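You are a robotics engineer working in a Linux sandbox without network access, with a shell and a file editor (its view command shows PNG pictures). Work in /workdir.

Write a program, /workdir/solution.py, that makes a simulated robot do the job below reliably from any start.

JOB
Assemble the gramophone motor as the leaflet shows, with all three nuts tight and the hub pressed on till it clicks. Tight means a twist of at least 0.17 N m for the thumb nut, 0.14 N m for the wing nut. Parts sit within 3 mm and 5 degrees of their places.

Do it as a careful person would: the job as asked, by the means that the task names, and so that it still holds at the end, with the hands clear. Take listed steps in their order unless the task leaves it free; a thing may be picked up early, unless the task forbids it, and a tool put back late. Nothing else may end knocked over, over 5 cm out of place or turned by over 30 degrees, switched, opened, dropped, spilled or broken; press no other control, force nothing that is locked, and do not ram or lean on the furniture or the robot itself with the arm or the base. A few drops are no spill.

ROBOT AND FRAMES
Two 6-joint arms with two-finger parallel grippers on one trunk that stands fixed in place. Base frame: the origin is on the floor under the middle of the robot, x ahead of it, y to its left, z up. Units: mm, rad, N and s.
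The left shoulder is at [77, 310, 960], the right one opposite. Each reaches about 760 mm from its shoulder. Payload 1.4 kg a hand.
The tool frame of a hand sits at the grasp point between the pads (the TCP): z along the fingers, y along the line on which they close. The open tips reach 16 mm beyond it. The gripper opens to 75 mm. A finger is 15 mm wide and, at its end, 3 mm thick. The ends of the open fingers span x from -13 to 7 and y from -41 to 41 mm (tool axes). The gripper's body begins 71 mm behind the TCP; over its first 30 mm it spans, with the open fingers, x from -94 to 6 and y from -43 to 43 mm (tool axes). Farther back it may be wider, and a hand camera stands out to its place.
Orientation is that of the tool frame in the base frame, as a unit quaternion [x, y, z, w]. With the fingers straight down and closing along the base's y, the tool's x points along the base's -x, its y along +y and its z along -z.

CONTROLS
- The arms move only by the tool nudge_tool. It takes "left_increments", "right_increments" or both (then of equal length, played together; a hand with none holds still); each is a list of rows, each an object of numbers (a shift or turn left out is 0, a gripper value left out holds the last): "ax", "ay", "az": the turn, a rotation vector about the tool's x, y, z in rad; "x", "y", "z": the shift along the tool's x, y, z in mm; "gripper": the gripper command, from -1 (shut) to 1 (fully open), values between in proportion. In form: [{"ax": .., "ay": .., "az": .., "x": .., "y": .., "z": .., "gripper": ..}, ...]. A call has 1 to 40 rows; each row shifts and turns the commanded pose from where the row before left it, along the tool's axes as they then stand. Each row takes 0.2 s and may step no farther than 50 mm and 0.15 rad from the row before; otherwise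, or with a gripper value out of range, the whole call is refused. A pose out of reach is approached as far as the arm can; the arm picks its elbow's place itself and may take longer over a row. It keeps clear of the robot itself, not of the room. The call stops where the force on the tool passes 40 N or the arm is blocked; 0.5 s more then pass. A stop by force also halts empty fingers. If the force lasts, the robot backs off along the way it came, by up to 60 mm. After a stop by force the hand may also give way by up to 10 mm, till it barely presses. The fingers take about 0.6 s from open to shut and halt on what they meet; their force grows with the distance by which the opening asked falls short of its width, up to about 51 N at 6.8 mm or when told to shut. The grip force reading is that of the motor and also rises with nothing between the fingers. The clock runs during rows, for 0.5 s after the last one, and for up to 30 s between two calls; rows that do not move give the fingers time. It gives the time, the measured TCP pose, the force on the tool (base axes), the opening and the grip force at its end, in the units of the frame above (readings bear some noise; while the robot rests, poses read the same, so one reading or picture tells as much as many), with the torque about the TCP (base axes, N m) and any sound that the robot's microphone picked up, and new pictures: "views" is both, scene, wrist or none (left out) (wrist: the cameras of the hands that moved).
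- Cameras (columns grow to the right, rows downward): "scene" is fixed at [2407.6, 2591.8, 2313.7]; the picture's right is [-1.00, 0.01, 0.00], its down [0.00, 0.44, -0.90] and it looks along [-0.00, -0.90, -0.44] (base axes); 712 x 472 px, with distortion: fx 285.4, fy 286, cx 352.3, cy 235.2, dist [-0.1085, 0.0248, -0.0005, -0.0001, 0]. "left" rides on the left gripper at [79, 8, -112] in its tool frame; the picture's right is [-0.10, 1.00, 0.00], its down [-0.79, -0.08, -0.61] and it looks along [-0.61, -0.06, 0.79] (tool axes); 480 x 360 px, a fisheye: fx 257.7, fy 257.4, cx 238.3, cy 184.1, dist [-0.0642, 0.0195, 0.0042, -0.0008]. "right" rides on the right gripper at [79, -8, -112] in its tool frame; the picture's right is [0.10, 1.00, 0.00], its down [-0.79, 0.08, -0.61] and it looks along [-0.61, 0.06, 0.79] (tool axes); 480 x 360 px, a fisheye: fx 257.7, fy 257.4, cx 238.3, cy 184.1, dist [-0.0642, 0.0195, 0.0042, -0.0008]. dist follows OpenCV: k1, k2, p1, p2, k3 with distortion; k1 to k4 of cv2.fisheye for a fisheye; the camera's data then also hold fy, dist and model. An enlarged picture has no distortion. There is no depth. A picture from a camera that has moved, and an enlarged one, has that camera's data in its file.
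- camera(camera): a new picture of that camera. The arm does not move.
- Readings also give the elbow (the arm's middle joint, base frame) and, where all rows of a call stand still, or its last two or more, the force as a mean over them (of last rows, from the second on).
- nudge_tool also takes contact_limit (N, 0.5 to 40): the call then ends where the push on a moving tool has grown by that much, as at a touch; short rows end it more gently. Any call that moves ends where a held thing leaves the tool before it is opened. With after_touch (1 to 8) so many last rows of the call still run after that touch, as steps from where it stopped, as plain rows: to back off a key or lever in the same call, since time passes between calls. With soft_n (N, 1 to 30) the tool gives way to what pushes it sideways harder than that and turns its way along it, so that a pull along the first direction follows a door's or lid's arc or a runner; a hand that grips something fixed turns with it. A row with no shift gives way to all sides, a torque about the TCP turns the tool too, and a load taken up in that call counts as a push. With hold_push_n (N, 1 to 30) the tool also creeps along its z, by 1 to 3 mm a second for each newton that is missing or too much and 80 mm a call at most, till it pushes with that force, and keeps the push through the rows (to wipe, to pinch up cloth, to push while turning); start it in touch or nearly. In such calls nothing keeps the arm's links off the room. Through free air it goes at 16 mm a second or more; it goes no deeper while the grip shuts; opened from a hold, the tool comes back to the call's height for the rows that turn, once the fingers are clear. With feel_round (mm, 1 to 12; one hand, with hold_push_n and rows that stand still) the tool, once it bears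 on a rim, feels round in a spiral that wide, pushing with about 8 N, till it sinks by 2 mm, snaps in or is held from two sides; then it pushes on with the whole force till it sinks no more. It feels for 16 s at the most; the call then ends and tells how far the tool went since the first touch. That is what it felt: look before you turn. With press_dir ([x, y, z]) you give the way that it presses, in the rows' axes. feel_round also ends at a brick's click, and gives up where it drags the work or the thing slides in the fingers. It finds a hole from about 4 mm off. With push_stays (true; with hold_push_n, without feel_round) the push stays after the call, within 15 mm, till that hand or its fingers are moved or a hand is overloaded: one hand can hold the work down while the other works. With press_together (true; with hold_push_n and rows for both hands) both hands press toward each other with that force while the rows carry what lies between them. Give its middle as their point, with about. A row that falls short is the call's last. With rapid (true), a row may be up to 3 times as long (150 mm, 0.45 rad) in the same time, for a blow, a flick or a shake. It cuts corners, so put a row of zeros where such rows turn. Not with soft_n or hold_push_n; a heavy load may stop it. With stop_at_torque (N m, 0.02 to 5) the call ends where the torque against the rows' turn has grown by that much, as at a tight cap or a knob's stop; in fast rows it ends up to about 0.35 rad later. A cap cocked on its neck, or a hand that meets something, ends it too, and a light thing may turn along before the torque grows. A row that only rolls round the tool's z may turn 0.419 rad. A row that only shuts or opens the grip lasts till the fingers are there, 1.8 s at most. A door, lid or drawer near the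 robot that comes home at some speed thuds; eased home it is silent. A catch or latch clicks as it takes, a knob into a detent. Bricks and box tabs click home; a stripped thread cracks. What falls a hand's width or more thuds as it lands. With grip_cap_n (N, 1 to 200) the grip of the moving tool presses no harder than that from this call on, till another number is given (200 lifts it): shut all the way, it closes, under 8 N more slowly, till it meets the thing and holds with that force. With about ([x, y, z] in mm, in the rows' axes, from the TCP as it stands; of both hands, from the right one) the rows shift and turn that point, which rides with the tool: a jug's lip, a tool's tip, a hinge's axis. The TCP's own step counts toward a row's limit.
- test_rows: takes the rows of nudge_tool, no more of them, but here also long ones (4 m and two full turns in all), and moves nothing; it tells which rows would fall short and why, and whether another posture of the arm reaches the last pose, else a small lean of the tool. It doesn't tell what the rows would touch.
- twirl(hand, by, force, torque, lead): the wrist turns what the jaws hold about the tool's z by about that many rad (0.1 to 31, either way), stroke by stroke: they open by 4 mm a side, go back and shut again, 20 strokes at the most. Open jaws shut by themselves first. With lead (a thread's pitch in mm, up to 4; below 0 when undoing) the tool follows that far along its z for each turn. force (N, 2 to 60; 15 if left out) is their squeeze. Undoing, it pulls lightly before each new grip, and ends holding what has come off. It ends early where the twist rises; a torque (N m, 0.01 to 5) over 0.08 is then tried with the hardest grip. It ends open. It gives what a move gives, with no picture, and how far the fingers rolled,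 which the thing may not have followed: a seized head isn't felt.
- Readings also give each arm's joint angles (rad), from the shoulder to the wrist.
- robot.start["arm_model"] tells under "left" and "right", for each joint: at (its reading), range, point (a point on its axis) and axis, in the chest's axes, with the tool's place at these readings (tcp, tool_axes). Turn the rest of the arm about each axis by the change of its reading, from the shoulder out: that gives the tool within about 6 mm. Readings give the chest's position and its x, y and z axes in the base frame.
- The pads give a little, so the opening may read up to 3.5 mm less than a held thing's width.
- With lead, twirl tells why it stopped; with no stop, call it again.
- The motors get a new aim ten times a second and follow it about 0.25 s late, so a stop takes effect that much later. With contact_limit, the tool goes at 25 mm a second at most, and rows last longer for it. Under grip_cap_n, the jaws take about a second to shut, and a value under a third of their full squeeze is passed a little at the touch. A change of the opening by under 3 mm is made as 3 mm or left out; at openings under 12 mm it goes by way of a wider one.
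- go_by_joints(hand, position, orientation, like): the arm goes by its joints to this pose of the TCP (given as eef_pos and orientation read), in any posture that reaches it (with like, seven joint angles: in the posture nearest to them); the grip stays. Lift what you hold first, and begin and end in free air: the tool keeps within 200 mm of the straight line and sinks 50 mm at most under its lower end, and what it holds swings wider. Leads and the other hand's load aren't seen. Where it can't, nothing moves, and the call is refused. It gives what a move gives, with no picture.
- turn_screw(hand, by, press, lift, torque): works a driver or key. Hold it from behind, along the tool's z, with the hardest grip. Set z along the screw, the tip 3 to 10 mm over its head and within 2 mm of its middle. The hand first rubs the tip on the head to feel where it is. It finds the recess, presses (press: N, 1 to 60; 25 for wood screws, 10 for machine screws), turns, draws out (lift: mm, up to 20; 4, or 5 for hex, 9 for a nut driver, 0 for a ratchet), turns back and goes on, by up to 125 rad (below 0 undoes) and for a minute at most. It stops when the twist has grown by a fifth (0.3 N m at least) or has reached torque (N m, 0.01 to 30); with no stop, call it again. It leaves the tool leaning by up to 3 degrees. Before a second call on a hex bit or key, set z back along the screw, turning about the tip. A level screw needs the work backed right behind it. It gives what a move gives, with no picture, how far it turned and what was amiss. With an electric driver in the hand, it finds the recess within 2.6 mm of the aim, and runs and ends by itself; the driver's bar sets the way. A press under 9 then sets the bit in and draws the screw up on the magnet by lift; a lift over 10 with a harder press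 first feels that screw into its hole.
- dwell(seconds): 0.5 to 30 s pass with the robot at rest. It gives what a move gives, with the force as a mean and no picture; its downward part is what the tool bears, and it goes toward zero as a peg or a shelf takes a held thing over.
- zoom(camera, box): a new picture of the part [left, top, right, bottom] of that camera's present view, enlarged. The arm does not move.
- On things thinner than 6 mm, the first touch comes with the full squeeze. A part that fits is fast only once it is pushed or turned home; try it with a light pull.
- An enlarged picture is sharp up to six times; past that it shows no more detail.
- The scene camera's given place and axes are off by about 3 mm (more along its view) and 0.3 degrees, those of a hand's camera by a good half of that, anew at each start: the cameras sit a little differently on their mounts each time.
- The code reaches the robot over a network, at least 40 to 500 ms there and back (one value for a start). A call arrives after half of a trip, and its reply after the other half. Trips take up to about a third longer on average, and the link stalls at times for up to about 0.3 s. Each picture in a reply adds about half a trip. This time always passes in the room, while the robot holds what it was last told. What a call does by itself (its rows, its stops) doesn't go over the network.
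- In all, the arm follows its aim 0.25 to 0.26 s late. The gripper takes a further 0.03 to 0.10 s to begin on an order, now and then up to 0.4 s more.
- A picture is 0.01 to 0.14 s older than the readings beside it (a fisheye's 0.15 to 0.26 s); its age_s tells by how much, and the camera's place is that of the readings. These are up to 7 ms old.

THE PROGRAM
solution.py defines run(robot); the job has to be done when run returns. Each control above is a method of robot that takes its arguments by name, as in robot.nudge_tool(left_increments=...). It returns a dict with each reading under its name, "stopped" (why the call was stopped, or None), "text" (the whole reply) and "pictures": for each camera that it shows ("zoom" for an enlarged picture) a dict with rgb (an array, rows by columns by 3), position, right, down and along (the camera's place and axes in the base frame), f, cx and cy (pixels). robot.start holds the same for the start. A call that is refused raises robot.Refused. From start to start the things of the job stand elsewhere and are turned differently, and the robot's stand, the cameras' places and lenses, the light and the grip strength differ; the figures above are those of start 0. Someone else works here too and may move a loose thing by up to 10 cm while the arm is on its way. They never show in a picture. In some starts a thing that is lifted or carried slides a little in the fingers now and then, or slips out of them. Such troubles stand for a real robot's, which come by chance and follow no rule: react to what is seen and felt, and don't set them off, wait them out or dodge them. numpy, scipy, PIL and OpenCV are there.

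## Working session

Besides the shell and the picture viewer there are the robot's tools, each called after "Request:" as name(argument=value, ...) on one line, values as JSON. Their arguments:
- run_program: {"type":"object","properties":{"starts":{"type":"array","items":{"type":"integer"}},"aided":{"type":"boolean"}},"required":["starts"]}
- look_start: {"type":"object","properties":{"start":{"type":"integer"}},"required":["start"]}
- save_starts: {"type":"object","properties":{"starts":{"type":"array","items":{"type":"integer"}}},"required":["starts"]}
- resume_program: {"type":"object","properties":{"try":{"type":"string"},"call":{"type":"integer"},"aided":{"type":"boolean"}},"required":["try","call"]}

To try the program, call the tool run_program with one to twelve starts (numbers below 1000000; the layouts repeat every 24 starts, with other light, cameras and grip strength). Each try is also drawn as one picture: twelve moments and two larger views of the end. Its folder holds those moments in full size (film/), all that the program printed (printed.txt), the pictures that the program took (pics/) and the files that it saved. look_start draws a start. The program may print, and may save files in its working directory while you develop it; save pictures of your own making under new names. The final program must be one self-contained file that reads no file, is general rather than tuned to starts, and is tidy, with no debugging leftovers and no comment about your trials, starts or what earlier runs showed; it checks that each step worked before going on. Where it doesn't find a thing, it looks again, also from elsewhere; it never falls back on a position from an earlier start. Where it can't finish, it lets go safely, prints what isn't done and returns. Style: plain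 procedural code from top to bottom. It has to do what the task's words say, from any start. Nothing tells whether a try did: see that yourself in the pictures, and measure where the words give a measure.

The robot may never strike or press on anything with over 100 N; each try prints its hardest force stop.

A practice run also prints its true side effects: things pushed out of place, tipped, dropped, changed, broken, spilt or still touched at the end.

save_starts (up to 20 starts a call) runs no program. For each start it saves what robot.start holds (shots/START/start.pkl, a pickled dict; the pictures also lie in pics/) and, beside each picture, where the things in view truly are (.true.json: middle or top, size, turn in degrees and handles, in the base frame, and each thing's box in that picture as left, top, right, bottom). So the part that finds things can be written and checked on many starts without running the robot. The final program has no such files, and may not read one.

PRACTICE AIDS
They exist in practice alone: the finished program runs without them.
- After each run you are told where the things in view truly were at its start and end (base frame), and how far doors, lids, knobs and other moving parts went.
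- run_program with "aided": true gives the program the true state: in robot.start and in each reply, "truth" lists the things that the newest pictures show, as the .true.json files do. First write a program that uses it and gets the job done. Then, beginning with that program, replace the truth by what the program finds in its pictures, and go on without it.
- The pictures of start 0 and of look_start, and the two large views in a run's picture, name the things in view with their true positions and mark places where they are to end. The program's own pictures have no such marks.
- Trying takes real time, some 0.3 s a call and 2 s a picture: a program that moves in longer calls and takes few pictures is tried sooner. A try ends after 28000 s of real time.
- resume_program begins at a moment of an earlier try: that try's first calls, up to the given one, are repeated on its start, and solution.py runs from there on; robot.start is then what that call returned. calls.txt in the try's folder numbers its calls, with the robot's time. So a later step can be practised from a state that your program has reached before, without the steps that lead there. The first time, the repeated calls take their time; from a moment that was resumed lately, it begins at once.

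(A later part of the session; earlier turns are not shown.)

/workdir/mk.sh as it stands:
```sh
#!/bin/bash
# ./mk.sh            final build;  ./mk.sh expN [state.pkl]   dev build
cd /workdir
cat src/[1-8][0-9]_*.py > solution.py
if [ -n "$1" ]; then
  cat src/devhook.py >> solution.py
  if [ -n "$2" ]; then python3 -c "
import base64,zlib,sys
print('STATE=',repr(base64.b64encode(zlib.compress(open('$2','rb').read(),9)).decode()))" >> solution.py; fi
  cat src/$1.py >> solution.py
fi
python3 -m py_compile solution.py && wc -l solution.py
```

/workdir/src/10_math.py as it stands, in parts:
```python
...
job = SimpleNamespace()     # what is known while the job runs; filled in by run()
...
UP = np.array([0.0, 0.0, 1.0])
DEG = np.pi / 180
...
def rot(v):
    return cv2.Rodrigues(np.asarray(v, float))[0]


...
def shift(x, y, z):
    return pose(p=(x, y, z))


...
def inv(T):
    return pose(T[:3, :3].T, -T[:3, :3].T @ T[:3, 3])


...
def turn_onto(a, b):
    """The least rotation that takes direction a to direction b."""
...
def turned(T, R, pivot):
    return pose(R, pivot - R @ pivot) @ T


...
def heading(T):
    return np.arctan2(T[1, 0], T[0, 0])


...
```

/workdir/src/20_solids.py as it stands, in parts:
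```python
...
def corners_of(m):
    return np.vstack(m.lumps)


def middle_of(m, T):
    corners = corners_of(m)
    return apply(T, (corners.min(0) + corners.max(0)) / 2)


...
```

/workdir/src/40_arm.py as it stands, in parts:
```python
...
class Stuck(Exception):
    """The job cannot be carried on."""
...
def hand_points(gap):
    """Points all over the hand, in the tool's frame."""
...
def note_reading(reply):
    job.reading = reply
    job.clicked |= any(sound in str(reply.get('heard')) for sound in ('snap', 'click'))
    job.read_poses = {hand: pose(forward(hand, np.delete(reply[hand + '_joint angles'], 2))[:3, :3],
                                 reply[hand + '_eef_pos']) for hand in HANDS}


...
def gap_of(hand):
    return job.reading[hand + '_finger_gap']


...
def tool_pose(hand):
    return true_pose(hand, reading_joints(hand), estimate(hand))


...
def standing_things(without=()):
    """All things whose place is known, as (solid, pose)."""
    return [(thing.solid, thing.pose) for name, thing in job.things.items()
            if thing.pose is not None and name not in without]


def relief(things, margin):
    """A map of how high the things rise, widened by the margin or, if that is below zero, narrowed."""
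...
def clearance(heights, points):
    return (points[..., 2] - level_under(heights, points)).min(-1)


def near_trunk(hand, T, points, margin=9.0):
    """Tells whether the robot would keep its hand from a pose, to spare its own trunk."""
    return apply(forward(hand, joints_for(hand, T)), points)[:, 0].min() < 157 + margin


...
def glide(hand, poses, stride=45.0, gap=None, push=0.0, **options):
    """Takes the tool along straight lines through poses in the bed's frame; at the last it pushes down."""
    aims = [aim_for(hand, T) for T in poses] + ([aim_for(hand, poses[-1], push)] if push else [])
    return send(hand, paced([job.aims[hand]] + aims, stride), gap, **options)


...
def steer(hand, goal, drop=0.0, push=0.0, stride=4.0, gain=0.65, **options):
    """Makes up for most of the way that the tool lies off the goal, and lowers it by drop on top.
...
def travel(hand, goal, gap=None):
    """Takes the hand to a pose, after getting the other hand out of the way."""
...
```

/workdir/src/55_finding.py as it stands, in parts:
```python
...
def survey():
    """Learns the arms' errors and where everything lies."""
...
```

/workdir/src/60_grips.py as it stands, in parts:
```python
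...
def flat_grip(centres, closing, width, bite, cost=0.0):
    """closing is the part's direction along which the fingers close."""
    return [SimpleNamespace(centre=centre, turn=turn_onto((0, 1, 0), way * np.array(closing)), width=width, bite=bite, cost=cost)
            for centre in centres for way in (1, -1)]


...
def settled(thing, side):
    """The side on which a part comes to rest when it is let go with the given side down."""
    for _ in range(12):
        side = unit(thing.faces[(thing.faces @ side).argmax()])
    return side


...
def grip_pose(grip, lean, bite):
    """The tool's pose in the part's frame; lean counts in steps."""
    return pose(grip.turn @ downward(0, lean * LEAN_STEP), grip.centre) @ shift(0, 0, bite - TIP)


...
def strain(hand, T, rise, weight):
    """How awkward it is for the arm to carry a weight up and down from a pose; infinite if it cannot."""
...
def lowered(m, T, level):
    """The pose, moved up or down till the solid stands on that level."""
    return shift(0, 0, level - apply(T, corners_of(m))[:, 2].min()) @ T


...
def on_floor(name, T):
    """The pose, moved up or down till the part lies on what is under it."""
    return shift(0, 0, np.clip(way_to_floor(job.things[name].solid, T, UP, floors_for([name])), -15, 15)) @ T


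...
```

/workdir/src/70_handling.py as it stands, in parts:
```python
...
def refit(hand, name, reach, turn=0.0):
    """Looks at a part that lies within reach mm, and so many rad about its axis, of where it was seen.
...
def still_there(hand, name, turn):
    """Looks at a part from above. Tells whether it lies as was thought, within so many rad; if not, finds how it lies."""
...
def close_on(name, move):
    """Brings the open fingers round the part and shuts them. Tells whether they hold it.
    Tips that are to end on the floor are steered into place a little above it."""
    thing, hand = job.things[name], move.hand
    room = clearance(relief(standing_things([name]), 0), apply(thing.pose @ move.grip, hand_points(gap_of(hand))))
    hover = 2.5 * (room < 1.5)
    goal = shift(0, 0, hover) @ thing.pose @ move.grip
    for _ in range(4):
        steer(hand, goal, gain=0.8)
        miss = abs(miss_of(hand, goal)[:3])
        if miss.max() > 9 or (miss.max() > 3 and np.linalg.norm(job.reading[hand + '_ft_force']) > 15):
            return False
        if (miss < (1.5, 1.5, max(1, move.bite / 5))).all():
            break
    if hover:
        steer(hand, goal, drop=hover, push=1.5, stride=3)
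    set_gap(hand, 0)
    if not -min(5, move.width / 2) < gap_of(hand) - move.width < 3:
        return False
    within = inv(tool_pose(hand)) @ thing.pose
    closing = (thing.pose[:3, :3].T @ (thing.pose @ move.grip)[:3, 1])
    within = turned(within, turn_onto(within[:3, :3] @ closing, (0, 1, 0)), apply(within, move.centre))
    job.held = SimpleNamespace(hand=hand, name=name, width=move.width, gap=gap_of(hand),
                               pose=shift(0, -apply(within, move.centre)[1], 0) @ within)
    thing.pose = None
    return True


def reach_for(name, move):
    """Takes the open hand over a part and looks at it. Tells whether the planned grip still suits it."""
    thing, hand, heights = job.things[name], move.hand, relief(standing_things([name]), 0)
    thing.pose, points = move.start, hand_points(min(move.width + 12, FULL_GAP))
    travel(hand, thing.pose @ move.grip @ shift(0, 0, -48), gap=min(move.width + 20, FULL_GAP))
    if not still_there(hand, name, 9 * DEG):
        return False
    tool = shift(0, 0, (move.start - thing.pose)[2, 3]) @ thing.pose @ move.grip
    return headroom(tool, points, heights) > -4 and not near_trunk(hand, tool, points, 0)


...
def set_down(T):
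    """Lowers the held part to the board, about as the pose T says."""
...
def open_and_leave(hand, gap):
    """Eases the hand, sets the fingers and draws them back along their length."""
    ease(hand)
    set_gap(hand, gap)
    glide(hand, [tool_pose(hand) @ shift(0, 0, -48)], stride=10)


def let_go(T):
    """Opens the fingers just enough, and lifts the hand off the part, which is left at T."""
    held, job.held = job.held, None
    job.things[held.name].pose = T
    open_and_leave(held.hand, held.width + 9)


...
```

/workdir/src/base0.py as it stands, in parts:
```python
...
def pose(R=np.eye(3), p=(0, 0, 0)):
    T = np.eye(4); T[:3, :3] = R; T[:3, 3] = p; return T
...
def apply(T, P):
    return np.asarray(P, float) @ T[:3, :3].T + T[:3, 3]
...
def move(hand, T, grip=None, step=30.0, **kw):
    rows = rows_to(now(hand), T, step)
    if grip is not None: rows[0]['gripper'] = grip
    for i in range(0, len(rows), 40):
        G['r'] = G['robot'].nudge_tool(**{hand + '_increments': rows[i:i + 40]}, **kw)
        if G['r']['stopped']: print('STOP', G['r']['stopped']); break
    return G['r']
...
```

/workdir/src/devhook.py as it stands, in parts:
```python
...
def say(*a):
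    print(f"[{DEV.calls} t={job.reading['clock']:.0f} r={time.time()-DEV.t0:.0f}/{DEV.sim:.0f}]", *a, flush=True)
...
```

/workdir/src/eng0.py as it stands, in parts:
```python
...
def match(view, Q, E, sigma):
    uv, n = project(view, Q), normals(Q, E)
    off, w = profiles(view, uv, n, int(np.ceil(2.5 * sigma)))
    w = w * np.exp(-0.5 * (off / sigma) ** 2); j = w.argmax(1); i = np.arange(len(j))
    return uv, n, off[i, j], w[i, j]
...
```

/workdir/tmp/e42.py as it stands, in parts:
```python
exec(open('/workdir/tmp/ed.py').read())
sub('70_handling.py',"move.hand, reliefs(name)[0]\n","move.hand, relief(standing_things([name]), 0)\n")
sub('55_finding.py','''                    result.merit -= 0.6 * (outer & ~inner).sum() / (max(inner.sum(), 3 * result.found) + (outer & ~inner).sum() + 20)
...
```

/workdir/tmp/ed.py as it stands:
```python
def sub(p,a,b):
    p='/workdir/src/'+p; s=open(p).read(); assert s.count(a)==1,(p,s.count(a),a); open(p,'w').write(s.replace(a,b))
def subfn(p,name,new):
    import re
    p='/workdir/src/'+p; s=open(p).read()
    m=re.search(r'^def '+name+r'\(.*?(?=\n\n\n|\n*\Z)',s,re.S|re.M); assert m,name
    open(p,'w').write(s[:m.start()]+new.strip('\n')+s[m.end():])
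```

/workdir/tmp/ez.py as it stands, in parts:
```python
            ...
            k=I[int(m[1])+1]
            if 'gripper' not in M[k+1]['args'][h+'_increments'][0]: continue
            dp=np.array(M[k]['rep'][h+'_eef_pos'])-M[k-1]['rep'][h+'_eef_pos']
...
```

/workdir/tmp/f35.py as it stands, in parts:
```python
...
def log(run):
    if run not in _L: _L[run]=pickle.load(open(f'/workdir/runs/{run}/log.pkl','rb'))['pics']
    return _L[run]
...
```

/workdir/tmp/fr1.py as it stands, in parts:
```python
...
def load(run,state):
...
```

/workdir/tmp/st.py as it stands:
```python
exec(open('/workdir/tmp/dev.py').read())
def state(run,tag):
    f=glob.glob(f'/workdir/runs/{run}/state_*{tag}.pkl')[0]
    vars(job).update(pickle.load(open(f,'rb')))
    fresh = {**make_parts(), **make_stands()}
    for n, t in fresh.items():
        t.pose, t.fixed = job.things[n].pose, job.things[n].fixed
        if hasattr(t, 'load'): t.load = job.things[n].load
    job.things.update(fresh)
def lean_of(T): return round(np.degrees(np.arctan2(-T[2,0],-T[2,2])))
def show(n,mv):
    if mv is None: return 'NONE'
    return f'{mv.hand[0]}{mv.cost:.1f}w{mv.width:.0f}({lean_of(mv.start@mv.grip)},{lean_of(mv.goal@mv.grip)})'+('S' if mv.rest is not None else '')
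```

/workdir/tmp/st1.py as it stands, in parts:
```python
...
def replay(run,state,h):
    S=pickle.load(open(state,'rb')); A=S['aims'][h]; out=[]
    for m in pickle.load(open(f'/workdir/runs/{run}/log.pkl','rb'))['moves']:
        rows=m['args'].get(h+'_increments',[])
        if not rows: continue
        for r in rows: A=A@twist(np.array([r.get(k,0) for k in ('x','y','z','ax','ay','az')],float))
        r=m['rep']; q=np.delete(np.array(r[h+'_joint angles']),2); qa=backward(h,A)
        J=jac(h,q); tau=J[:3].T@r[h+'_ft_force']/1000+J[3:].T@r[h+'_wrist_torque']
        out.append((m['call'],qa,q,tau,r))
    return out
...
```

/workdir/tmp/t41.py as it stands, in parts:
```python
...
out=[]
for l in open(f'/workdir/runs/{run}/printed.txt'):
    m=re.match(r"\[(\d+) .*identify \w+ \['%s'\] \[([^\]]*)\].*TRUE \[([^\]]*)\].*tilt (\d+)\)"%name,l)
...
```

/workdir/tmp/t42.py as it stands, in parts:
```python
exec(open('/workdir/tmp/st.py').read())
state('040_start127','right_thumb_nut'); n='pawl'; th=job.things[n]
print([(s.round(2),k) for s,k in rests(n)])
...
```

View /workdir/tmp/m.jpg

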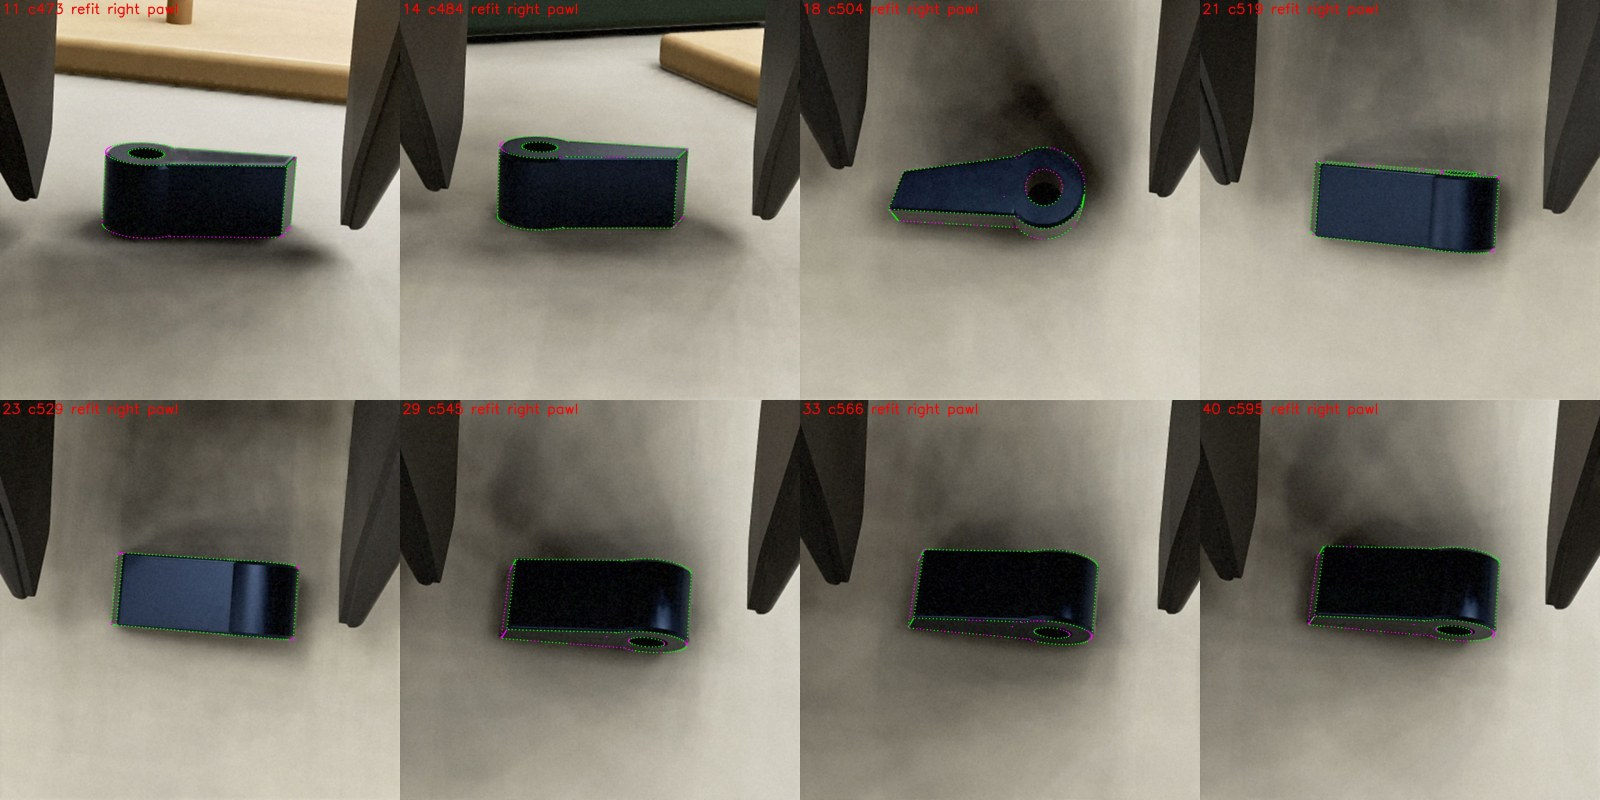

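```bash
cd /workdir && cat > tmp/t43.py <<'E'
exec(open('/workdir/tmp/st.py').read())
import re
for run in sys.argv[1:]:
    src=run if glob.glob(f'/workdir/runs/{run}/state_*survey.pkl') else '040_start127'
    state(src,'survey'); L=pickle.load(open(f'/workdir/runs/{run}/log.pkl','rb')); M={m['call']:m for m in L['moves']}
    print('==',run)
    for l in open(f'/workdir/runs/{run}/printed.txt'):
        m=re.match(r'\[(\d+) .*refit (\w+) pawl .*\] (\[.*?\]) head.* d (\[.*?\]).*tilt (\d+)',l)
        if not m: continue
        c,h=int(m[1]),m[2]
        nxt=[p for p in L['pics'] if p['call']>c and p['poses']['pawl'][0] is not None]
        k=c+1
        while k in M and M[k]['args'][h+'_increments'][0].get('gripper',0)!=-1 and k<c+8: k+=1
        if k not in M or k-1 not in M or k==c+8: continue
        out=[]
        for kk in (k-1,k):
            note_reading(M[kk]['rep']); T=tool_pose(h); g=gap_of(h)
            tips=apply(T,np.array([[x,s*g/2,16] for s in (1,-1) for x in (-6.5,6)]))
            mid=np.array(m[3].strip('[]').split(),float)
            out.append(f'gap {g} tipz {tips[:,2].round(1)} mid {apply(inv(T),mid).round(1)} F {np.round(job.reading[h+"_ft_force"]).astype(int)}')
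        if M[k-1]['rep'][h+'_finger_gap']>35: print(c,h[0],'t',m[5],'lean',lean_of(T),'z',mid[2],re.sub(' +',' ',' > '.join(out)))
E
OMP_NUM_THREADS=1 python3 tmp/t43.py 042_start127 041_start127 040_start127 040_start126 039_start118 039_start103 038_start79
```

```text
== 042_start127
431 r t 90 lean -12 z -9.2 gap 40.1 tipz [-11.5 -9. -10.8 -8.3] mid [ 0.8 0.9 15.5] F [0 1 4] > gap 0.0 tipz [-2.4 0.3 -2.4 0.3] mid [-3.2 10.8 23.2] F [-2 -2 6]
458 r t 180 lean 15 z -6.4 gap 39.8 tipz [ -8.1 -11.4 -7.7 -10.9] mid [-2.1 0.5 13.3] F [0 0 4] > gap 24.7 tipz [ -8. -11.3 -7.9 -11.2] mid [-1.5 -0.6 13. ] F [0 1 0]
473 r t 180 lean 39 z 7.1 gap 39.6 tipz [12.5 4.6 12.5 4.5] mid [ 1. -0.6 16.9] F [-2 1 1] > gap 0.0 tipz [11.4 3.5 11.4 3.5] mid [-0.2 -0.5 16.4] F [-1 -1 1]
484 r t 180 lean 39 z 6.7 gap 40.0 tipz [11. 3.1 11.4 3.5] mid [-1.1 0. 17.4] F [1 1 0] > gap 0.0 tipz [11.2 3.3 11.2 3.3] mid [-0.8 -0.2 17.2] F [0 0 0]
504 r t 180 lean -20 z 7.0 gap 39.4 tipz [ 6.3 10.5 6.1 10.3] mid [ 0.6 -0. 17.7] F [ 2 -1 -1] > gap 24.5 tipz [ 5.8 10. 5.7 9.9] mid [ 0.5 0.3 17.1] F [ 1 -1 1]
519 r t 90 lean -39 z 6.7 gap 39.5 tipz [ 3.1 10.5 4.9 12.3] mid [-0.3 -0.2 17.2] F [0 0 0] > gap 9.0 tipz [20.4 28.2 20.5 28.4] mid [-13.8 -7.1 27.9] F [-2 -1 4]
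529 r t 90 lean -32 z 6.4 gap 40.0 tipz [ 4. 10.4 5.9 12.3] mid [-1. -0.8 17.7] F [ 3 -2 -2] > gap 0.0 tipz [ 8.8 15.4 8.8 15.4] mid [-4.9 -1.8 19.9] F [ 1 -1 1]
545 r t 90 lean -14 z 5.1 gap 39.8 tipz [2.2 5.2 6.9 9.9] mid [ 0. 1.1 16.9] F [ 1 -1 2] > gap 0.0 tipz [ 8.1 11.1 8.1 11.1] mid [-0.1 -1.6 20.9] F [0 1 4]
566 r t 90 lean -14 z 4.8 gap 40.3 tipz [2. 4.9 3.6 6.5] mid [-0.2 -1.2 15.5] F [-1 0 0] > gap 0.0 tipz [10.5 13.5 10.5 13.5] mid [-1.1 -3.4 23.3] F [-3 0 0]
595 r t 90 lean -14 z 5.2 gap 39.7 tipz [2.1 5.1 6.5 9.5] mid [ 0.2 0.3 16.7] F [0 0 2] > gap 0.0 tipz [ 8.2 11.3 8.2 11.3] mid [ 0.2 -0.5 20.9] F [2 0 4]
620 r t 90 lean -14 z 4.1 gap 39.6 tipz [1.5 4.6 3.3 6.5] mid [ 0.5 0.2 16.1] F [ 1 -1 2] > gap 0.0 tipz [4.4 7.5 4.4 7.5] mid [ 2. -0.9 18.5] F [1 0 1]
632 r t 90 lean -32 z 3.1 gap 40.0 tipz [ 1.6 8.1 6.4 13. ] mid [-1.4 -4.8 20.9] F [-1 -8 9] > gap 12.0 tipz [ 2.8 9.4 4.3 11. ] mid [-2.8 -2.8 19.3] F [0 0 0]
== 041_start127
421 r t 90 lean -10 z -7.7 gap 40.1 tipz [-11.1 -8.8 -7.8 -5.5] mid [ 1.7 -0.8 15.8] F [-2 2 4] > gap 25.0 tipz [-11.2 -9. -9.5 -7.3] mid [ 1.5 -5.2 15.1] F [-1 -1 2]
== 040_start127
425 r t 90 lean -11 z -8.2 gap 39.1 tipz [-11.3 -9.1 -10.9 -8.6] mid [ 3.6 -0.6 14.9] F [0 0 1] > gap 23.8 tipz [-10.7 -8.4 -10.6 -8.3] mid [ 2.9 -3.1 15.3] F [1 0 2]
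465 r t 90 lean -12 z -9.9 gap 40.0 tipz [-11.2 -8.8 -10.1 -7.7] mid [ 2.4 -0.1 17. ] F [0 0 3] > gap 0.0 tipz [-11.2 -8.7 -11.2 -8.7] mid [ 4.1 4.3 16.7] F [0 1 3]
507 l t 90 lean -13 z -9.6 gap 39.7 tipz [-11.3 -8.7 -12.3 -9.7] mid [ 3.2 -0.4 15.8] F [-1 -1 3] > gap 0.0 tipz [-5.7 -3. -5.7 -3. ] mid [ 1. -0.6 21.7] F [-2 1 6]
== 040_start126
395 l t 90 lean -9 z -7.7 gap 40.5 tipz [-9.6 -7.5 -9.7 -7.7] mid [ 2. 0.5 15.5] F [ 2 -3 -1] > gap 24.9 tipz [-10. -8. -10. -8.] mid [ 2.3 0.6 15.1] F [0 0 1]
== 039_start118
375 r t 90 lean 12 z -9.8 gap 39.8 tipz [-5.5 -8.1 -6.3 -8.8] mid [-4. 0.3 19.5] F [-4 0 16] > gap 24.8 tipz [ -8.7 -11.3 -9.1 -11.7] mid [-4.4 0.9 16.5] F [-2 -1 10]
393 r t 90 lean 39 z 2.9 gap 39.8 tipz [ 7.8 -0. 7.7 -0.2] mid [ 1.3 1.8 15.9] F [-1 1 0] > gap 24.8 tipz [ 7.7 -0.2 7.6 -0.2] mid [ 1.3 1.3 15.8] F [-1 -1 2]
== 039_start103
369 r t 90 lean -13 z -8.9 gap 39.4 tipz [-10.9 -8.4 -11.7 -9.3] mid [ 2.8 0.7 15.4] F [-1 -1 2] > gap 0.0 tipz [-2.2 0.5 -2.2 0.5] mid [-1.2 7. 24.1] F [0 2 5]
380 r t 90 lean -13 z -8.0 gap 40.0 tipz [-11.3 -8.8 -9.7 -7.1] mid [ 4.2 -0.8 15.7] F [-2 -2 3] > gap 0.0 tipz [-2. 0.8 -2. 0.8] mid [-2.9 8.7 22.3] F [-2 1 4]
396 l t 90 lean -15 z -8.6 gap 40.0 tipz [ -9.4 -6.5 -11.9 -9.1] mid [ 4.1 -0.7 16.4] F [1 0 5] > gap 0.0 tipz [3.3 6.6 3.3 6.6] mid [-4.1 2.1 29.1] F [ 0 -2 -1]
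408 l t 90 lean -18 z -9.6 gap 40.0 tipz [-10.3 -6.5 -11.8 -8.1] mid [ 2.5 -0.3 17.3] F [-2 0 6] > gap 22.7 tipz [-8.6 -4.8 -9.3 -5.5] mid [ 1.4 2.1 19.3] F [-4 2 10]
438 l t 180 lean -35 z 4.6 gap 40.5 tipz [ 2.1 9.3 2.8 10. ] mid [-0.3 -0.1 17.7] F [1 2 3] > gap 24.8 tipz [1.9 9.2 2.2 9.4] mid [-1.2 -3.2 16.7] F [-2 0 3]
457 l t 90 lean -33 z 5.6 gap 39.8 tipz [2.9 9.7 2.2 9. ] mid [-0.1 -0.3 16.5] F [-2 0 3] > gap 25.0 tipz [2.7 9.5 2.4 9.2] mid [ 0.2 2.2 16.7] F [1 0 0]
== 038_start79
457 r t 90 lean -12 z -8.1 gap 39.3 tipz [-10.7 -8.5 -9.2 -6.9] mid [ 3.5 1.3 15.9] F [0 1 4] > gap 0.0 tipz [-3. -0.5 -3. -0.5] mid [-1. 9.7 21.8] F [0 1 6]
505 r t 180 lean -37 z 5.8 gap 40.6 tipz [ 2.6 10.1 2.6 10.1] mid [-0.3 -0.1 16.6] F [-1 0 2] > gap 25.0 tipz [ 2.6 10.2 2.7 10.2] mid [-0.6 -0.1 16.5] F [0 1 2]
523 l t 90 lean 39 z 4.8 gap 40.6 tipz [8.6 0.6 8.7 0.8] mid [-0.4 0.2 16. ] F [0 0 3] > gap 24.8 tipz [8.7 0.8 8.9 1. ] mid [-0.1 1.5 15.9] F [-1 1 2]
```

```bash
cd /workdir && cat > /tmp/e.py <<'E'
exec(open('/workdir/tmp/ed.py').read())
sub('70_handling.py','''    thing, hand = job.things[name], move.hand
    room = clearance(relief(standing_things([name]), 0), apply(thing.pose @ move.grip, hand_points(gap_of(hand))))
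    hover = 2.5 * (room < 1.5)
''','''    thing, hand, heights = job.things[name], move.hand, relief(standing_things([name]), 0)
    planned, seen = (clearance(heights, apply(T @ move.grip, hand_points(gap_of(hand)))) for T in (move.start, thing.pose))
    hover = np.clip(3 - min(planned, seen), 2, 4.5) if planned < 2.5 or seen < 1.5 else 0
''')
sub('70_handling.py','steer(hand, goal, drop=hover, push=1.5, stride=3)','steer(hand, goal, drop=hover + min(max(planned, seen), 4), push=1.5, stride=3)')
E
python3 /tmp/e.py; grep -n "grip_cap" src/[1-8]*.py; cat > src/exp24.py <<'E'
LAST='pawl'
CAP=[200]
_sg=set_gap
def set_gap(hand,gap,**k):
    if gap==0 and 'grip_cap_n' not in k:
        z=tool_pose(hand)[2,3]; T=tool_pose(hand); g=gap_of(hand)
        tips=apply(T,np.array([[x,s*g/2,16] for s in (1,-1) for x in (-6.5,6)]))
        _sg(hand,0,grip_cap_n=CAP[0]); say('    CLOSED gap',gap_of(hand),'rise %.1f'%(tool_pose(hand)[2,3]-z),'tipz',tips[:,2].round(1),'force',job.reading[hand+'_gripper_force'])
    else: _sg(hand,gap,**k)
def fit_part(name):
    if name!='pawl': return
    th=job.things[name]; hand='right'; first=True
    for cap,s,lean in [(6,.18,-10),(6,.18,-15),(6,.18,-30),(6,.18,35),(6,.1,-15),(6,.1,-30),(15,.18,-15),(15,.1,-30),(200,.1,-15),(200,.1,-30),(200,.18,0),(200,.03,-15)]:
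        for tries in range(3):
            side=settled(th,-th.pose[2,:3])
            T=on_floor(name,turned(th.pose,turn_onto(th.pose[:3,:3]@side,-UP),middle_of(th.solid,th.pose)))
            best=None
            for g in flat_grip([(7.3,0.4,5)],(1,s if side[1]<-0.5 else -0.1,0),25.8,4):
                for k in range(72):
                    G=grip_pose(g,k,4); tool=T@G
                    l=np.degrees(np.arctan2(-tool[2,0],-tool[2,2])); c=abs(l-lean)+strain(hand,tool,40,0)
                    if best is None or c<best[0]: best=c,g,G,l
            c,g,G,l=best; lift=0.5-(apply(T@G,hand_points(38.0))[:,2].min()-apply(T,corners_of(th.solid))[:,2].min())
            mv=SimpleNamespace(hand=hand,start=T,grip=inv(T)@shift(0,0,lift)@T@G,centre=g.centre,width=g.width,bite=4)
            th.pose=T
            travel(hand,T@mv.grip@shift(0,0,-48),gap=46)
            if still_there(hand,name,12*DEG): break
        th.pose=turned(th.pose,turn_onto(th.pose[:3,:3]@side,-UP),middle_of(th.solid,th.pose))
        glide(hand,[th.pose@mv.grip@shift(0,0,-b) for b in (30,5)],stride=14,gap=40)
        ok=refit(hand,name,4) and close_on(name,mv); res='nogrip'
        if ok:
            try:
                glide(hand,[tool_pose(hand),shift(0,0,40)@tool_pose(hand)],stride=9)
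                R=rot((90*DEG*np.sign(heading(T))+0.3-heading(T))*UP)@T[:3,:3]
                D=lowered(th.solid,pose(R,(-90,-150,0)),0)
                set_down(D); res='held %.1f'%gap_of(hand); let_go(D)
            except Slipped:
                res='slipped'; job.held=None; th.pose=T; open_and_leave(hand,40)
        else:
            glide(hand,[tool_pose(hand),shift(0,0,40)@tool_pose(hand)],stride=9)
        say('RESULT cap',cap,'s',s,'lean %.0f'%l,'side',side.round(1),'tip side y',np.sign((inv(mv.grip)[:3,0])[1]),res)
    raise Stuck('dev stop')
E
./mk.sh exp24 runs/040_start127/state_0417_right_thumb_nut.pkl
```

```text
2645 solution.py
```

Request:
resume_program(try="040_start127", call=417, aided=true)

```text
start 127: the program ran to its end; ended at 917 s after 26 calls; force stops 1, the hardest at 54 N; side effects: none; picture: runs/043_start127/film.png
truly, at the start (base frame, mm): spring barrel middle [599.0, 173.0, 768.0], turned 8.0 degrees; second wheel middle [570.0, -220.0, 788.0], turned -90.0 degrees; turntable spindle middle [570.0, -370.0, 805.0], turned -90.0 degrees; governor middle [570.0, -300.0, 789.0], turned -90.0 degrees; speed brake middle [497.0, -360.0, 790.0], turned -90.0 degrees; pillar middle [490.0, -235.0, 791.0], turned -90.0 degrees; pillar middle [490.0, -295.0, 791.0], turned -90.0 degrees; motor bridge middle [475.0, 233.0, 771.0], turned -90.0 degrees; pawl middle [316.0, 19.0, 745.0], turned 81.0 degrees; ratchet wheel middle [699.0, 238.0, 744.0], turned 111.0 degrees; thumb nut middle [364.0, 135.0, 759.0], turned -159.0 degrees; thumb nut middle [409.0, -283.0, 759.0], turned -120.0 degrees; wing nut middle [406.0, 175.0, 760.0], turned -2.0 degrees; turntable hub middle [590.0, 2.0, 768.0], turned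 57.0 degrees; bridge rest middle [475.0, 233.0, 757.0], turned -90.0 degrees; motor bed middle [465.0, -35.0, 804.0], turned -90.0 degrees
truly, at the end (base frame, mm): spring barrel middle [465.0, 15.0, 786.0], turned -30.0 degrees; second wheel middle [465.0, -30.0, 798.0], turned -31.0 degrees; turntable spindle middle [465.0, -66.0, 813.0], turned -46.0 degrees; governor middle [465.0, -94.0, 799.0], turned -15.0 degrees; speed brake middle [437.0, -94.0, 798.0], turned -90.0 degrees; pillar middle [465.0, 65.0, 799.0], turned -39.0 degrees; pillar middle [465.0, -136.0, 799.0], turned -131.0 degrees; motor bridge middle [465.0, -34.0, 839.0], turned -90.0 degrees; pawl middle [316.0, 19.0, 745.0], turned 81.0 degrees; ratchet wheel middle [699.0, 238.0, 744.0], turned 111.0 degrees; thumb nut middle [465.0, 65.0, 845.0], turned -164.0 degrees; thumb nut middle [465.0, -135.0, 845.0], turned -122.0 degrees; wing nut middle [408.0, 175.0, 760.0], turned -2.0 degrees; turntable hub middle [590.0, 2.0, 768.0], turned 57.0 degrees; bridge rest middle [475.0, 233.0, 757.0], turned -90.0 degrees; peg board middle [529.0, -295.0, 767.0], turned -90.0 degrees
 right ['pawl'] [-152.19   55.7    -7.91] -> True (pawl merit 0.49 score 0.64 [-151.5   52.5   -8.7] head -100 tilt 89 TRUE [-149.   54.   -7.] d [3. 2. 2.] yaw 81.0 tilt 90)
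[421 t=874 r=10/8]   ov2 refit right pawl score 0.50/281 moved [-0.   0.5  0.5  0.1  0.4  0.7] [-151.5   52.9   -8.2] head -99 tilt 90 TRUE [-149.   54.   -7.] d [3. 1. 1.] yaw 81.0 tilt 90
[422 t=877 r=16/13]     steer drop 0.0 miss [-3.2 -0.6 -7.2 -0.3  0.7  0.2] z 16.8 slack 13.1 Fz 5.4
[423 t=878 r=21/18]     steer drop 0.0 miss [-2.7 -0.5 -6.8 -0.4  0.2  0.5] z 16.5 slack 18.4 Fz 7.6
[424 t=879 r=26/23]     steer drop 0.0 miss [-2.9 -0.7 -6.7 -0.4  0.3  0.5] z 16.4 slack 23.7 Fz 10.4
[425 t=881 r=30/28]     steer drop 0.0 miss [-2.8 -0.8 -6.4 -0.7  0.1  0.1] z 16.1 slack 28.7 Fz 11.6
[426 t=882 r=35/33]     steer drop -3.5 miss [-2.9 -0.4 -6.1 -0.5  0.1  0.1] z 15.8 slack 33.3 Fz 11.8
[427 t=884 r=40/37]     CLOSED gap 0.0 rise -0.0 tipz [-0.9  1.4 -1.4  0.9] force 45.1
[428 t=887 r=47/44] RESULT cap 6 s 0.18 lean -10 side [ 0.2 -1.   0. ] tip side y -1.0 nogrip
[429 t=889 r=48/46]   travel right miss [ 1.6  0.9 -0.9  0.   0.2 -0.3] gap 45.6 
[430 t=889 r=50/46]   ov3 identify right ['pawl'] [-151.52   52.95   -8.21] -> True (pawl merit 0.49 score 0.63 [-151.1   51.4   -8.3] head -100 tilt 90 TRUE [-149.   54.   -7.] d [2. 3. 1.] yaw 81.0 tilt 90)
[432 t=892 r=56/52]   ov4 refit right pawl score 0.62/281 moved [-1.3  1.7  0.7 -0.  -0.5  0.4] [-152.3   53.1   -7.6] head -99 tilt 90 TRUE [-149.   54.   -7.] d [3. 1. 1.] yaw 81.0 tilt 90
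[433 t=895 r=62/59]     steer drop 0.0 miss [-5.4  1.2 -6.7 -0.4 -0.3  0.6] z 17.2 slack 12.7 Fz 6.9
[434 t=896 r=68/64]     steer drop 0.0 miss [-4.   0.2 -6.6 -0.2  0.9  0.5] z 17.1 slack 17.9 Fz 6.2
[435 t=897 r=72/68]     steer drop 0.0 miss [-3.6 -0.1 -6.3 -0.1  0.9  0. ] z 16.8 slack 22.9 Fz 7.3
[436 t=899 r=77/73]     steer drop 0.0 miss [-3.4 -0.5 -5.9 -0.   0.6 -0. ] z 16.4 slack 27.5 Fz 9.5
[437 t=900 r=82/79]     steer drop -3.6 miss [-3.4 -0.3 -5.5 -0.2  0.6 -0.1] z 16.0 slack 31.9 Fz 13.7
[438 t=902 r=88/84]     CLOSED gap 0.0 rise 0.3 tipz [-0.9  2.1 -1.2  1.8] force 40.2
[439 t=905 r=94/91] RESULT cap 6 s 0.18 lean -15 side [ 0.2 -1.   0. ] tip side y -1.0 nogrip
[442 t=910 r=120/117] STOPPED stopped in row 11 (right hand): the force on the tool passed its limit at 54 N (the readings are from after the stop); the commanded pose is now the measured one
Stopped: the right arm is held up on its way
Not done: pawl, ratchet, wing nut, hub
```

```bash
cd /workdir && tmp/g 043_start127 417 999 "CLOSED|RESULT|STOPPED" 140
```

```text
[427] CLOSED gap 0.0 rise -0.0 tipz [-0.9 1.4 -1.4 0.9] force 45.1
[428] RESULT cap 6 s 0.18 lean -10 side [0.2 -1. 0. ] tip side y -1.0 nogrip
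[438] CLOSED gap 0.0 rise 0.3 tipz [-0.9 2.1 -1.2 1.8] force 40.2
[439] RESULT cap 6 s 0.18 lean -15 side [0.2 -1. 0. ] tip side y -1.0 nogrip
[442] STOPPED stopped in row 11 (right hand): the force on the tool passed its limit at 54 N (the readings are from after the stop)
```

```bash
cd /workdir && cat > /tmp/e.py <<'E'
exec(open('/workdir/tmp/ed.py').read())
sub('70_handling.py','drop=hover + min(max(planned, seen), 4)','drop=hover + np.clip(max(planned, seen), 0, 4)')
sub('exp24.py',"""            mv=SimpleNamespace(hand=hand,start=T,grip=inv(T)@shift(0,0,lift)@T@G""","""            mv=SimpleNamespace(hand=hand,start=T,grip=inv(T)@shift(-2.5*(T[0,3]<-140),0,lift)@T@G""")
sub('exp24.py',"""        for tries in range(3):
""","""        if th.pose[0,3]<-140: lean=-8
        for tries in range(3):
""")
sub('exp24.py',"c=abs(l-lean)+strain(hand,tool,40,0)","c=abs(l-lean)+strain(hand,tool,40,0)+1e3*near_trunk(hand,tool,hand_points(46.0))")
sub('exp24.py',"+0.3-heading(T))","+0.0-heading(T))")
sub('exp24.py',"(-90,-150,0)","(-75,-300,0)")
E
python3 /tmp/e.py; grep -n -A8 "def near_trunk" src/40_arm.py; ./mk.sh exp24 runs/040_start127/state_0417_right_thumb_nut.pkl
```

```text
250:def near_trunk(hand, T, points, margin=9.0):
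251-    """Tells whether the robot would keep its hand from a pose, to spare its own trunk."""
252-    return apply(forward(hand, joints_for(hand, T)), points)[:, 0].min() < 157 + margin
253-
254-
255-# ---------------------------------------------------------------- moving
256-
257-def row_between(A, B):
258-    step = untwist(inv(A) @ B)
2646 solution.py
```

Request:
resume_program(try="040_start127", call=417, aided=true)

```text
start 127: the program ran to its end; ended at 1112 s after 142 calls; force stops 1, the hardest at 40 N; side effects: none; picture: runs/044_start127/film.png
truly, at the start (base frame, mm): spring barrel middle [599.0, 173.0, 768.0], turned 8.0 degrees; second wheel middle [570.0, -220.0, 788.0], turned -90.0 degrees; turntable spindle middle [570.0, -370.0, 805.0], turned -90.0 degrees; governor middle [570.0, -300.0, 789.0], turned -90.0 degrees; speed brake middle [497.0, -360.0, 790.0], turned -90.0 degrees; pillar middle [490.0, -235.0, 791.0], turned -90.0 degrees; pillar middle [490.0, -295.0, 791.0], turned -90.0 degrees; motor bridge middle [475.0, 233.0, 771.0], turned -90.0 degrees; pawl middle [316.0, 19.0, 745.0], turned 81.0 degrees; ratchet wheel middle [699.0, 238.0, 744.0], turned 111.0 degrees; thumb nut middle [364.0, 135.0, 759.0], turned -159.0 degrees; thumb nut middle [409.0, -283.0, 759.0], turned -120.0 degrees; wing nut middle [406.0, 175.0, 760.0], turned -2.0 degrees; turntable hub middle [590.0, 2.0, 768.0], turned 57.0 degrees; bridge rest middle [475.0, 233.0, 757.0], turned -90.0 degrees; motor bed middle [465.0, -35.0, 804.0], turned -90.0 degrees
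truly, at the end (base frame, mm): spring barrel middle [465.0, 15.0, 786.0], turned -30.0 degrees; second wheel middle [464.0, -30.0, 798.0], turned -31.0 degrees; turntable spindle middle [465.0, -66.0, 813.0], turned -46.0 degrees; governor middle [464.0, -94.0, 799.0], turned -15.0 degrees; speed brake middle [436.0, -94.0, 798.0], turned -90.0 degrees; pillar middle [464.0, 65.0, 799.0], turned -39.0 degrees; pillar middle [465.0, -136.0, 799.0], turned -131.0 degrees; motor bridge middle [465.0, -34.0, 839.0], turned -90.0 degrees; pawl middle [383.0, -333.0, 757.0], turned 95.0 degrees; ratchet wheel middle [699.0, 238.0, 744.0], turned 111.0 degrees; thumb nut middle [465.0, 65.0, 845.0], turned -164.0 degrees; thumb nut middle [465.0, -135.0, 845.0], turned -122.0 degrees; wing nut middle [408.0, 175.0, 760.0], turned -2.0 degrees; turntable hub middle [590.0, 2.0, 768.0], turned 57.0 degrees; bridge rest middle [475.0, 233.0, 757.0], turned -90.0 degrees; peg board middle [530.0, -297.0, 767.0], turned -89.0 degrees
-2.1 -0.6 -0.1 -0.4  0.1 -0.2] z 23.8 slack 0.7 Fz -1.0
[537 t=1074 r=398/378]     steer drop 9.1 miss [-1.1  0.6  0.7 -0.  -0.1  0.2] z 23.1 slack 9.2 Fz 2.2
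[540 t=1079 r=407/387] RESULT cap 200 s 0.1 lean -30 side [ 0.2 -1.   0. ] tip side y -1.0 held 23.3
[541 t=1081 r=409/389]   travel right miss [ 1.3  2.5  3.3 -0.  -0.4  0.2] gap 46.3 
[542 t=1081 r=411/389]   ov25 identify right ['pawl'] [ -80.   -307.55    4.03] -> True (pawl merit 0.74 score 0.76 [ -78.3 -308.5    4. ] head -90 tilt 90 TRUE [ -77. -308.    5.] d [1. 0. 1.] yaw 90.0 tilt 90)
[544 t=1085 r=413/392]   ov26 refit right pawl score 0.58/281 moved [-0.4  1.3  0.9 -0.1  0.8  1.2] [ -78.6 -307.2    4.9] head -89 tilt 89 TRUE [ -77. -308.    5.] d [ 2. -1.  0.] yaw 90.0 tilt 90
[545 t=1087 r=414/393]     steer drop 0.0 miss [ 0.7  0.2  0.4 -0.  -0.1  0.5] z 19.6 slack 0.4 Fz 1.3
[546 t=1088 r=416/395]     steer drop 3.9 miss [-2.2  0.1  2.9 -0.1  0.4  0.3] z 17.1 slack 4.0 Fz 1.6
[547 t=1088 r=421/400] STOPPED stopped in row 1 (right hand): the force on the tool passed its limit at 40 N (the readings are from after the stop); the commanded pose is now the measured one
[547 t=1090 r=421/400]     CLOSED gap 9.1 rise 18.4 tipz [1.1 1.2 1.  1.1] force 57.9
[548 t=1092 r=426/405] RESULT cap 200 s 0.18 lean 0 side [ 0.2 -1.   0. ] tip side y -1.0 nogrip
[549 t=1094 r=428/407]   travel right miss [ 2.1 -3.1  5.5 -0.5  0.2 -0. ] gap 46.1 
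[550 t=1094 r=432/408]   ov27 identify right ['pawl'] [ -78.65 -307.16    3.94] -> True (pawl merit 0.77 score 0.79 [ -83.3 -295.3    5.1] head -80 tilt 90 TRUE [ -80. -295.    5.] d [ 3.  0. -0.] yaw 101.0 tilt 90)
[552 t=1099 r=436/412]   ov28 refit right pawl score 0.78/280 moved [-0.4  1.   0.5 -0.6 -0.6  0.4] [ -83.7 -294.3    5.7] head -80 tilt 91 TRUE [ -80. -295.    5.] d [ 4. -1. -1.] yaw 101.0 tilt 90
[553 t=1102 r=438/414]     steer drop 0.0 miss [ 0.1  0.3  2.3 -0.3 -0.6  0.1] z 22.9 slack -5.3 Fz -1.7
[554 t=1103 r=441/417]     steer drop 0.0 miss [ 1.5 -0.8  1.8 -0.2 -0.5  0.1] z 23.3 slack -6.6 Fz -1.4
[555 t=1104 r=442/417]     steer drop 0.0 miss [ 0.8  0.9 -0.5  0.1  0.4  0.2] z 25.7 slack -5.7 Fz -1.8
[556 t=1106 r=444/420]     steer drop 5.1 miss [-1.   0.8  3.3  0.1  0.2  0. ] z 21.9 slack -0.5 Fz 3.5
[557 t=1107 r=448/424]     CLOSED gap 0.0 rise 5.0 tipz [ 7.6 10.7  2.2  5.3] force 44.2
[558 t=1110 r=452/428] RESULT cap 200 s 0.03 lean -15 side [ 0.2 -1.   0. ] tip side y -1.0 nogrip
Stopped: dev stop
Not done: pawl, ratchet, wing nut, hub
```

```bash
cd /workdir && tmp/g 044_start127 417 999 "CLOSED|RESULT|STOPPED" 140
```

```text
[427] CLOSED gap 0.0 rise 0.4 tipz [-1.5 0.7 -2.1 0.1] force 44.4
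[428] RESULT cap 6 s 0.18 lean -10 side [0.2 -1. 0. ] tip side y -1.0 nogrip
[438] CLOSED gap 0.0 rise -0.1 tipz [-1.4 0.8 -1.4 0.8] force 40.9
[439] RESULT cap 6 s 0.18 lean -10 side [0.2 -1. 0. ] tip side y -1.0 nogrip
[449] CLOSED gap 0.0 rise -0.3 tipz [-1.2 1. -1.3 0.9] force 44.0
[450] RESULT cap 6 s 0.18 lean -10 side [0.2 -1. 0. ] tip side y -1.0 nogrip
[460] CLOSED gap 0.0 rise 0.4 tipz [-1.4 0.9 -1.8 0.6] force 41.2
[461] RESULT cap 6 s 0.18 lean -10 side [0.2 -1. 0. ] tip side y -1.0 nogrip
[471] CLOSED gap 0.0 rise -6.1 tipz [-0.5 1.7 -3.8 -1.6] force 43.4
[472] RESULT cap 6 s 0.1 lean -10 side [0.2 -1. 0. ] tip side y -1.0 nogrip
[480] CLOSED gap 23.0 rise 0.2 tipz [-6.1 -3.9 -9.1 -6.9] force 58.3
[488] RESULT cap 6 s 0.1 lean -10 side [0.2 -1. 0. ] tip side y -1.0 held 22.9
[497] CLOSED gap 0.0 rise 5.2 tipz [2. 5. 2. 5.] force 44.8
[498] RESULT cap 15 s 0.18 lean -15 side [0.2 -1. 0. ] tip side y -1.0 nogrip
[507] CLOSED gap 23.5 rise 1.6 tipz [5.5 11.7 2.7 8.8] force 58.2
[515] RESULT cap 15 s 0.1 lean -30 side [0.2 -1. 0. ] tip side y -1.0 held 23.4
[522] CLOSED gap 0.0 rise 6.3 tipz [4.6 7.8 1.8 5. ] force 39.6
[523] RESULT cap 200 s 0.1 lean -15 side [0.2 -1. 0. ] tip side y -1.0 nogrip
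[532] CLOSED gap 23.3 rise 2.2 tipz [5.3 11.5 2.8 8.9] force 57.9
[540] RESULT cap 200 s 0.1 lean -30 side [0.2 -1. 0. ] tip side y -1.0 held 23.3
[547] STOPPED stopped in row 1 (right hand): the force on the tool passed its limit at 40 N (the readings are from after the stop)
[547] CLOSED gap 9.1 rise 18.4 tipz [1.1 1.2 1. 1.1] force 57.9
[548] RESULT cap 200 s 0.18 lean 0 side [0.2 -1. 0. ] tip side y -1.0 nogrip
[557] CLOSED gap 0.0 rise 5.0 tipz [7.6 10.7 2.2 5.3] force 44.2
[558] RESULT cap 200 s 0.03 lean -15 side [0.2 -1. 0. ] tip side y -1.0 nogrip
```

```bash
cd /workdir && cat > /tmp/e.py <<'E'
exec(open('/workdir/tmp/ed.py').read())
sub('exp24.py',"shift(-2.5*","shift(-5*")
sub('exp24.py',"        if th.pose[0,3]<-140: lean=-8\n","        CAP[0]=cap\n        if th.pose[0,3]<-140: lean=-5\n")
sub('exp24.py',"[(6,.18,-10),(6,.18,-15),(6,.18,-30),(6,.18,35),(6,.1,-15),(6,.1,-30),(15,.18,-15),(15,.1,-30),(200,.1,-15),(200,.1,-30),(200,.18,0),(200,.03,-15)]",
"[(5,.16,-10),(5,.16,-15),(5,.16,-30),(5,.16,0),(5,.16,35),(12,.16,-15),(12,.16,0),(12,.16,-30),(5,.1,-15),(5,.1,-30),(3,.16,-15),(7,.16,15),(7,.16,-15),(20,.16,0)]")
E
python3 /tmp/e.py; ./mk.sh exp24 runs/040_start127/state_0417_right_thumb_nut.pkl
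```

```text
2647 solution.py
```

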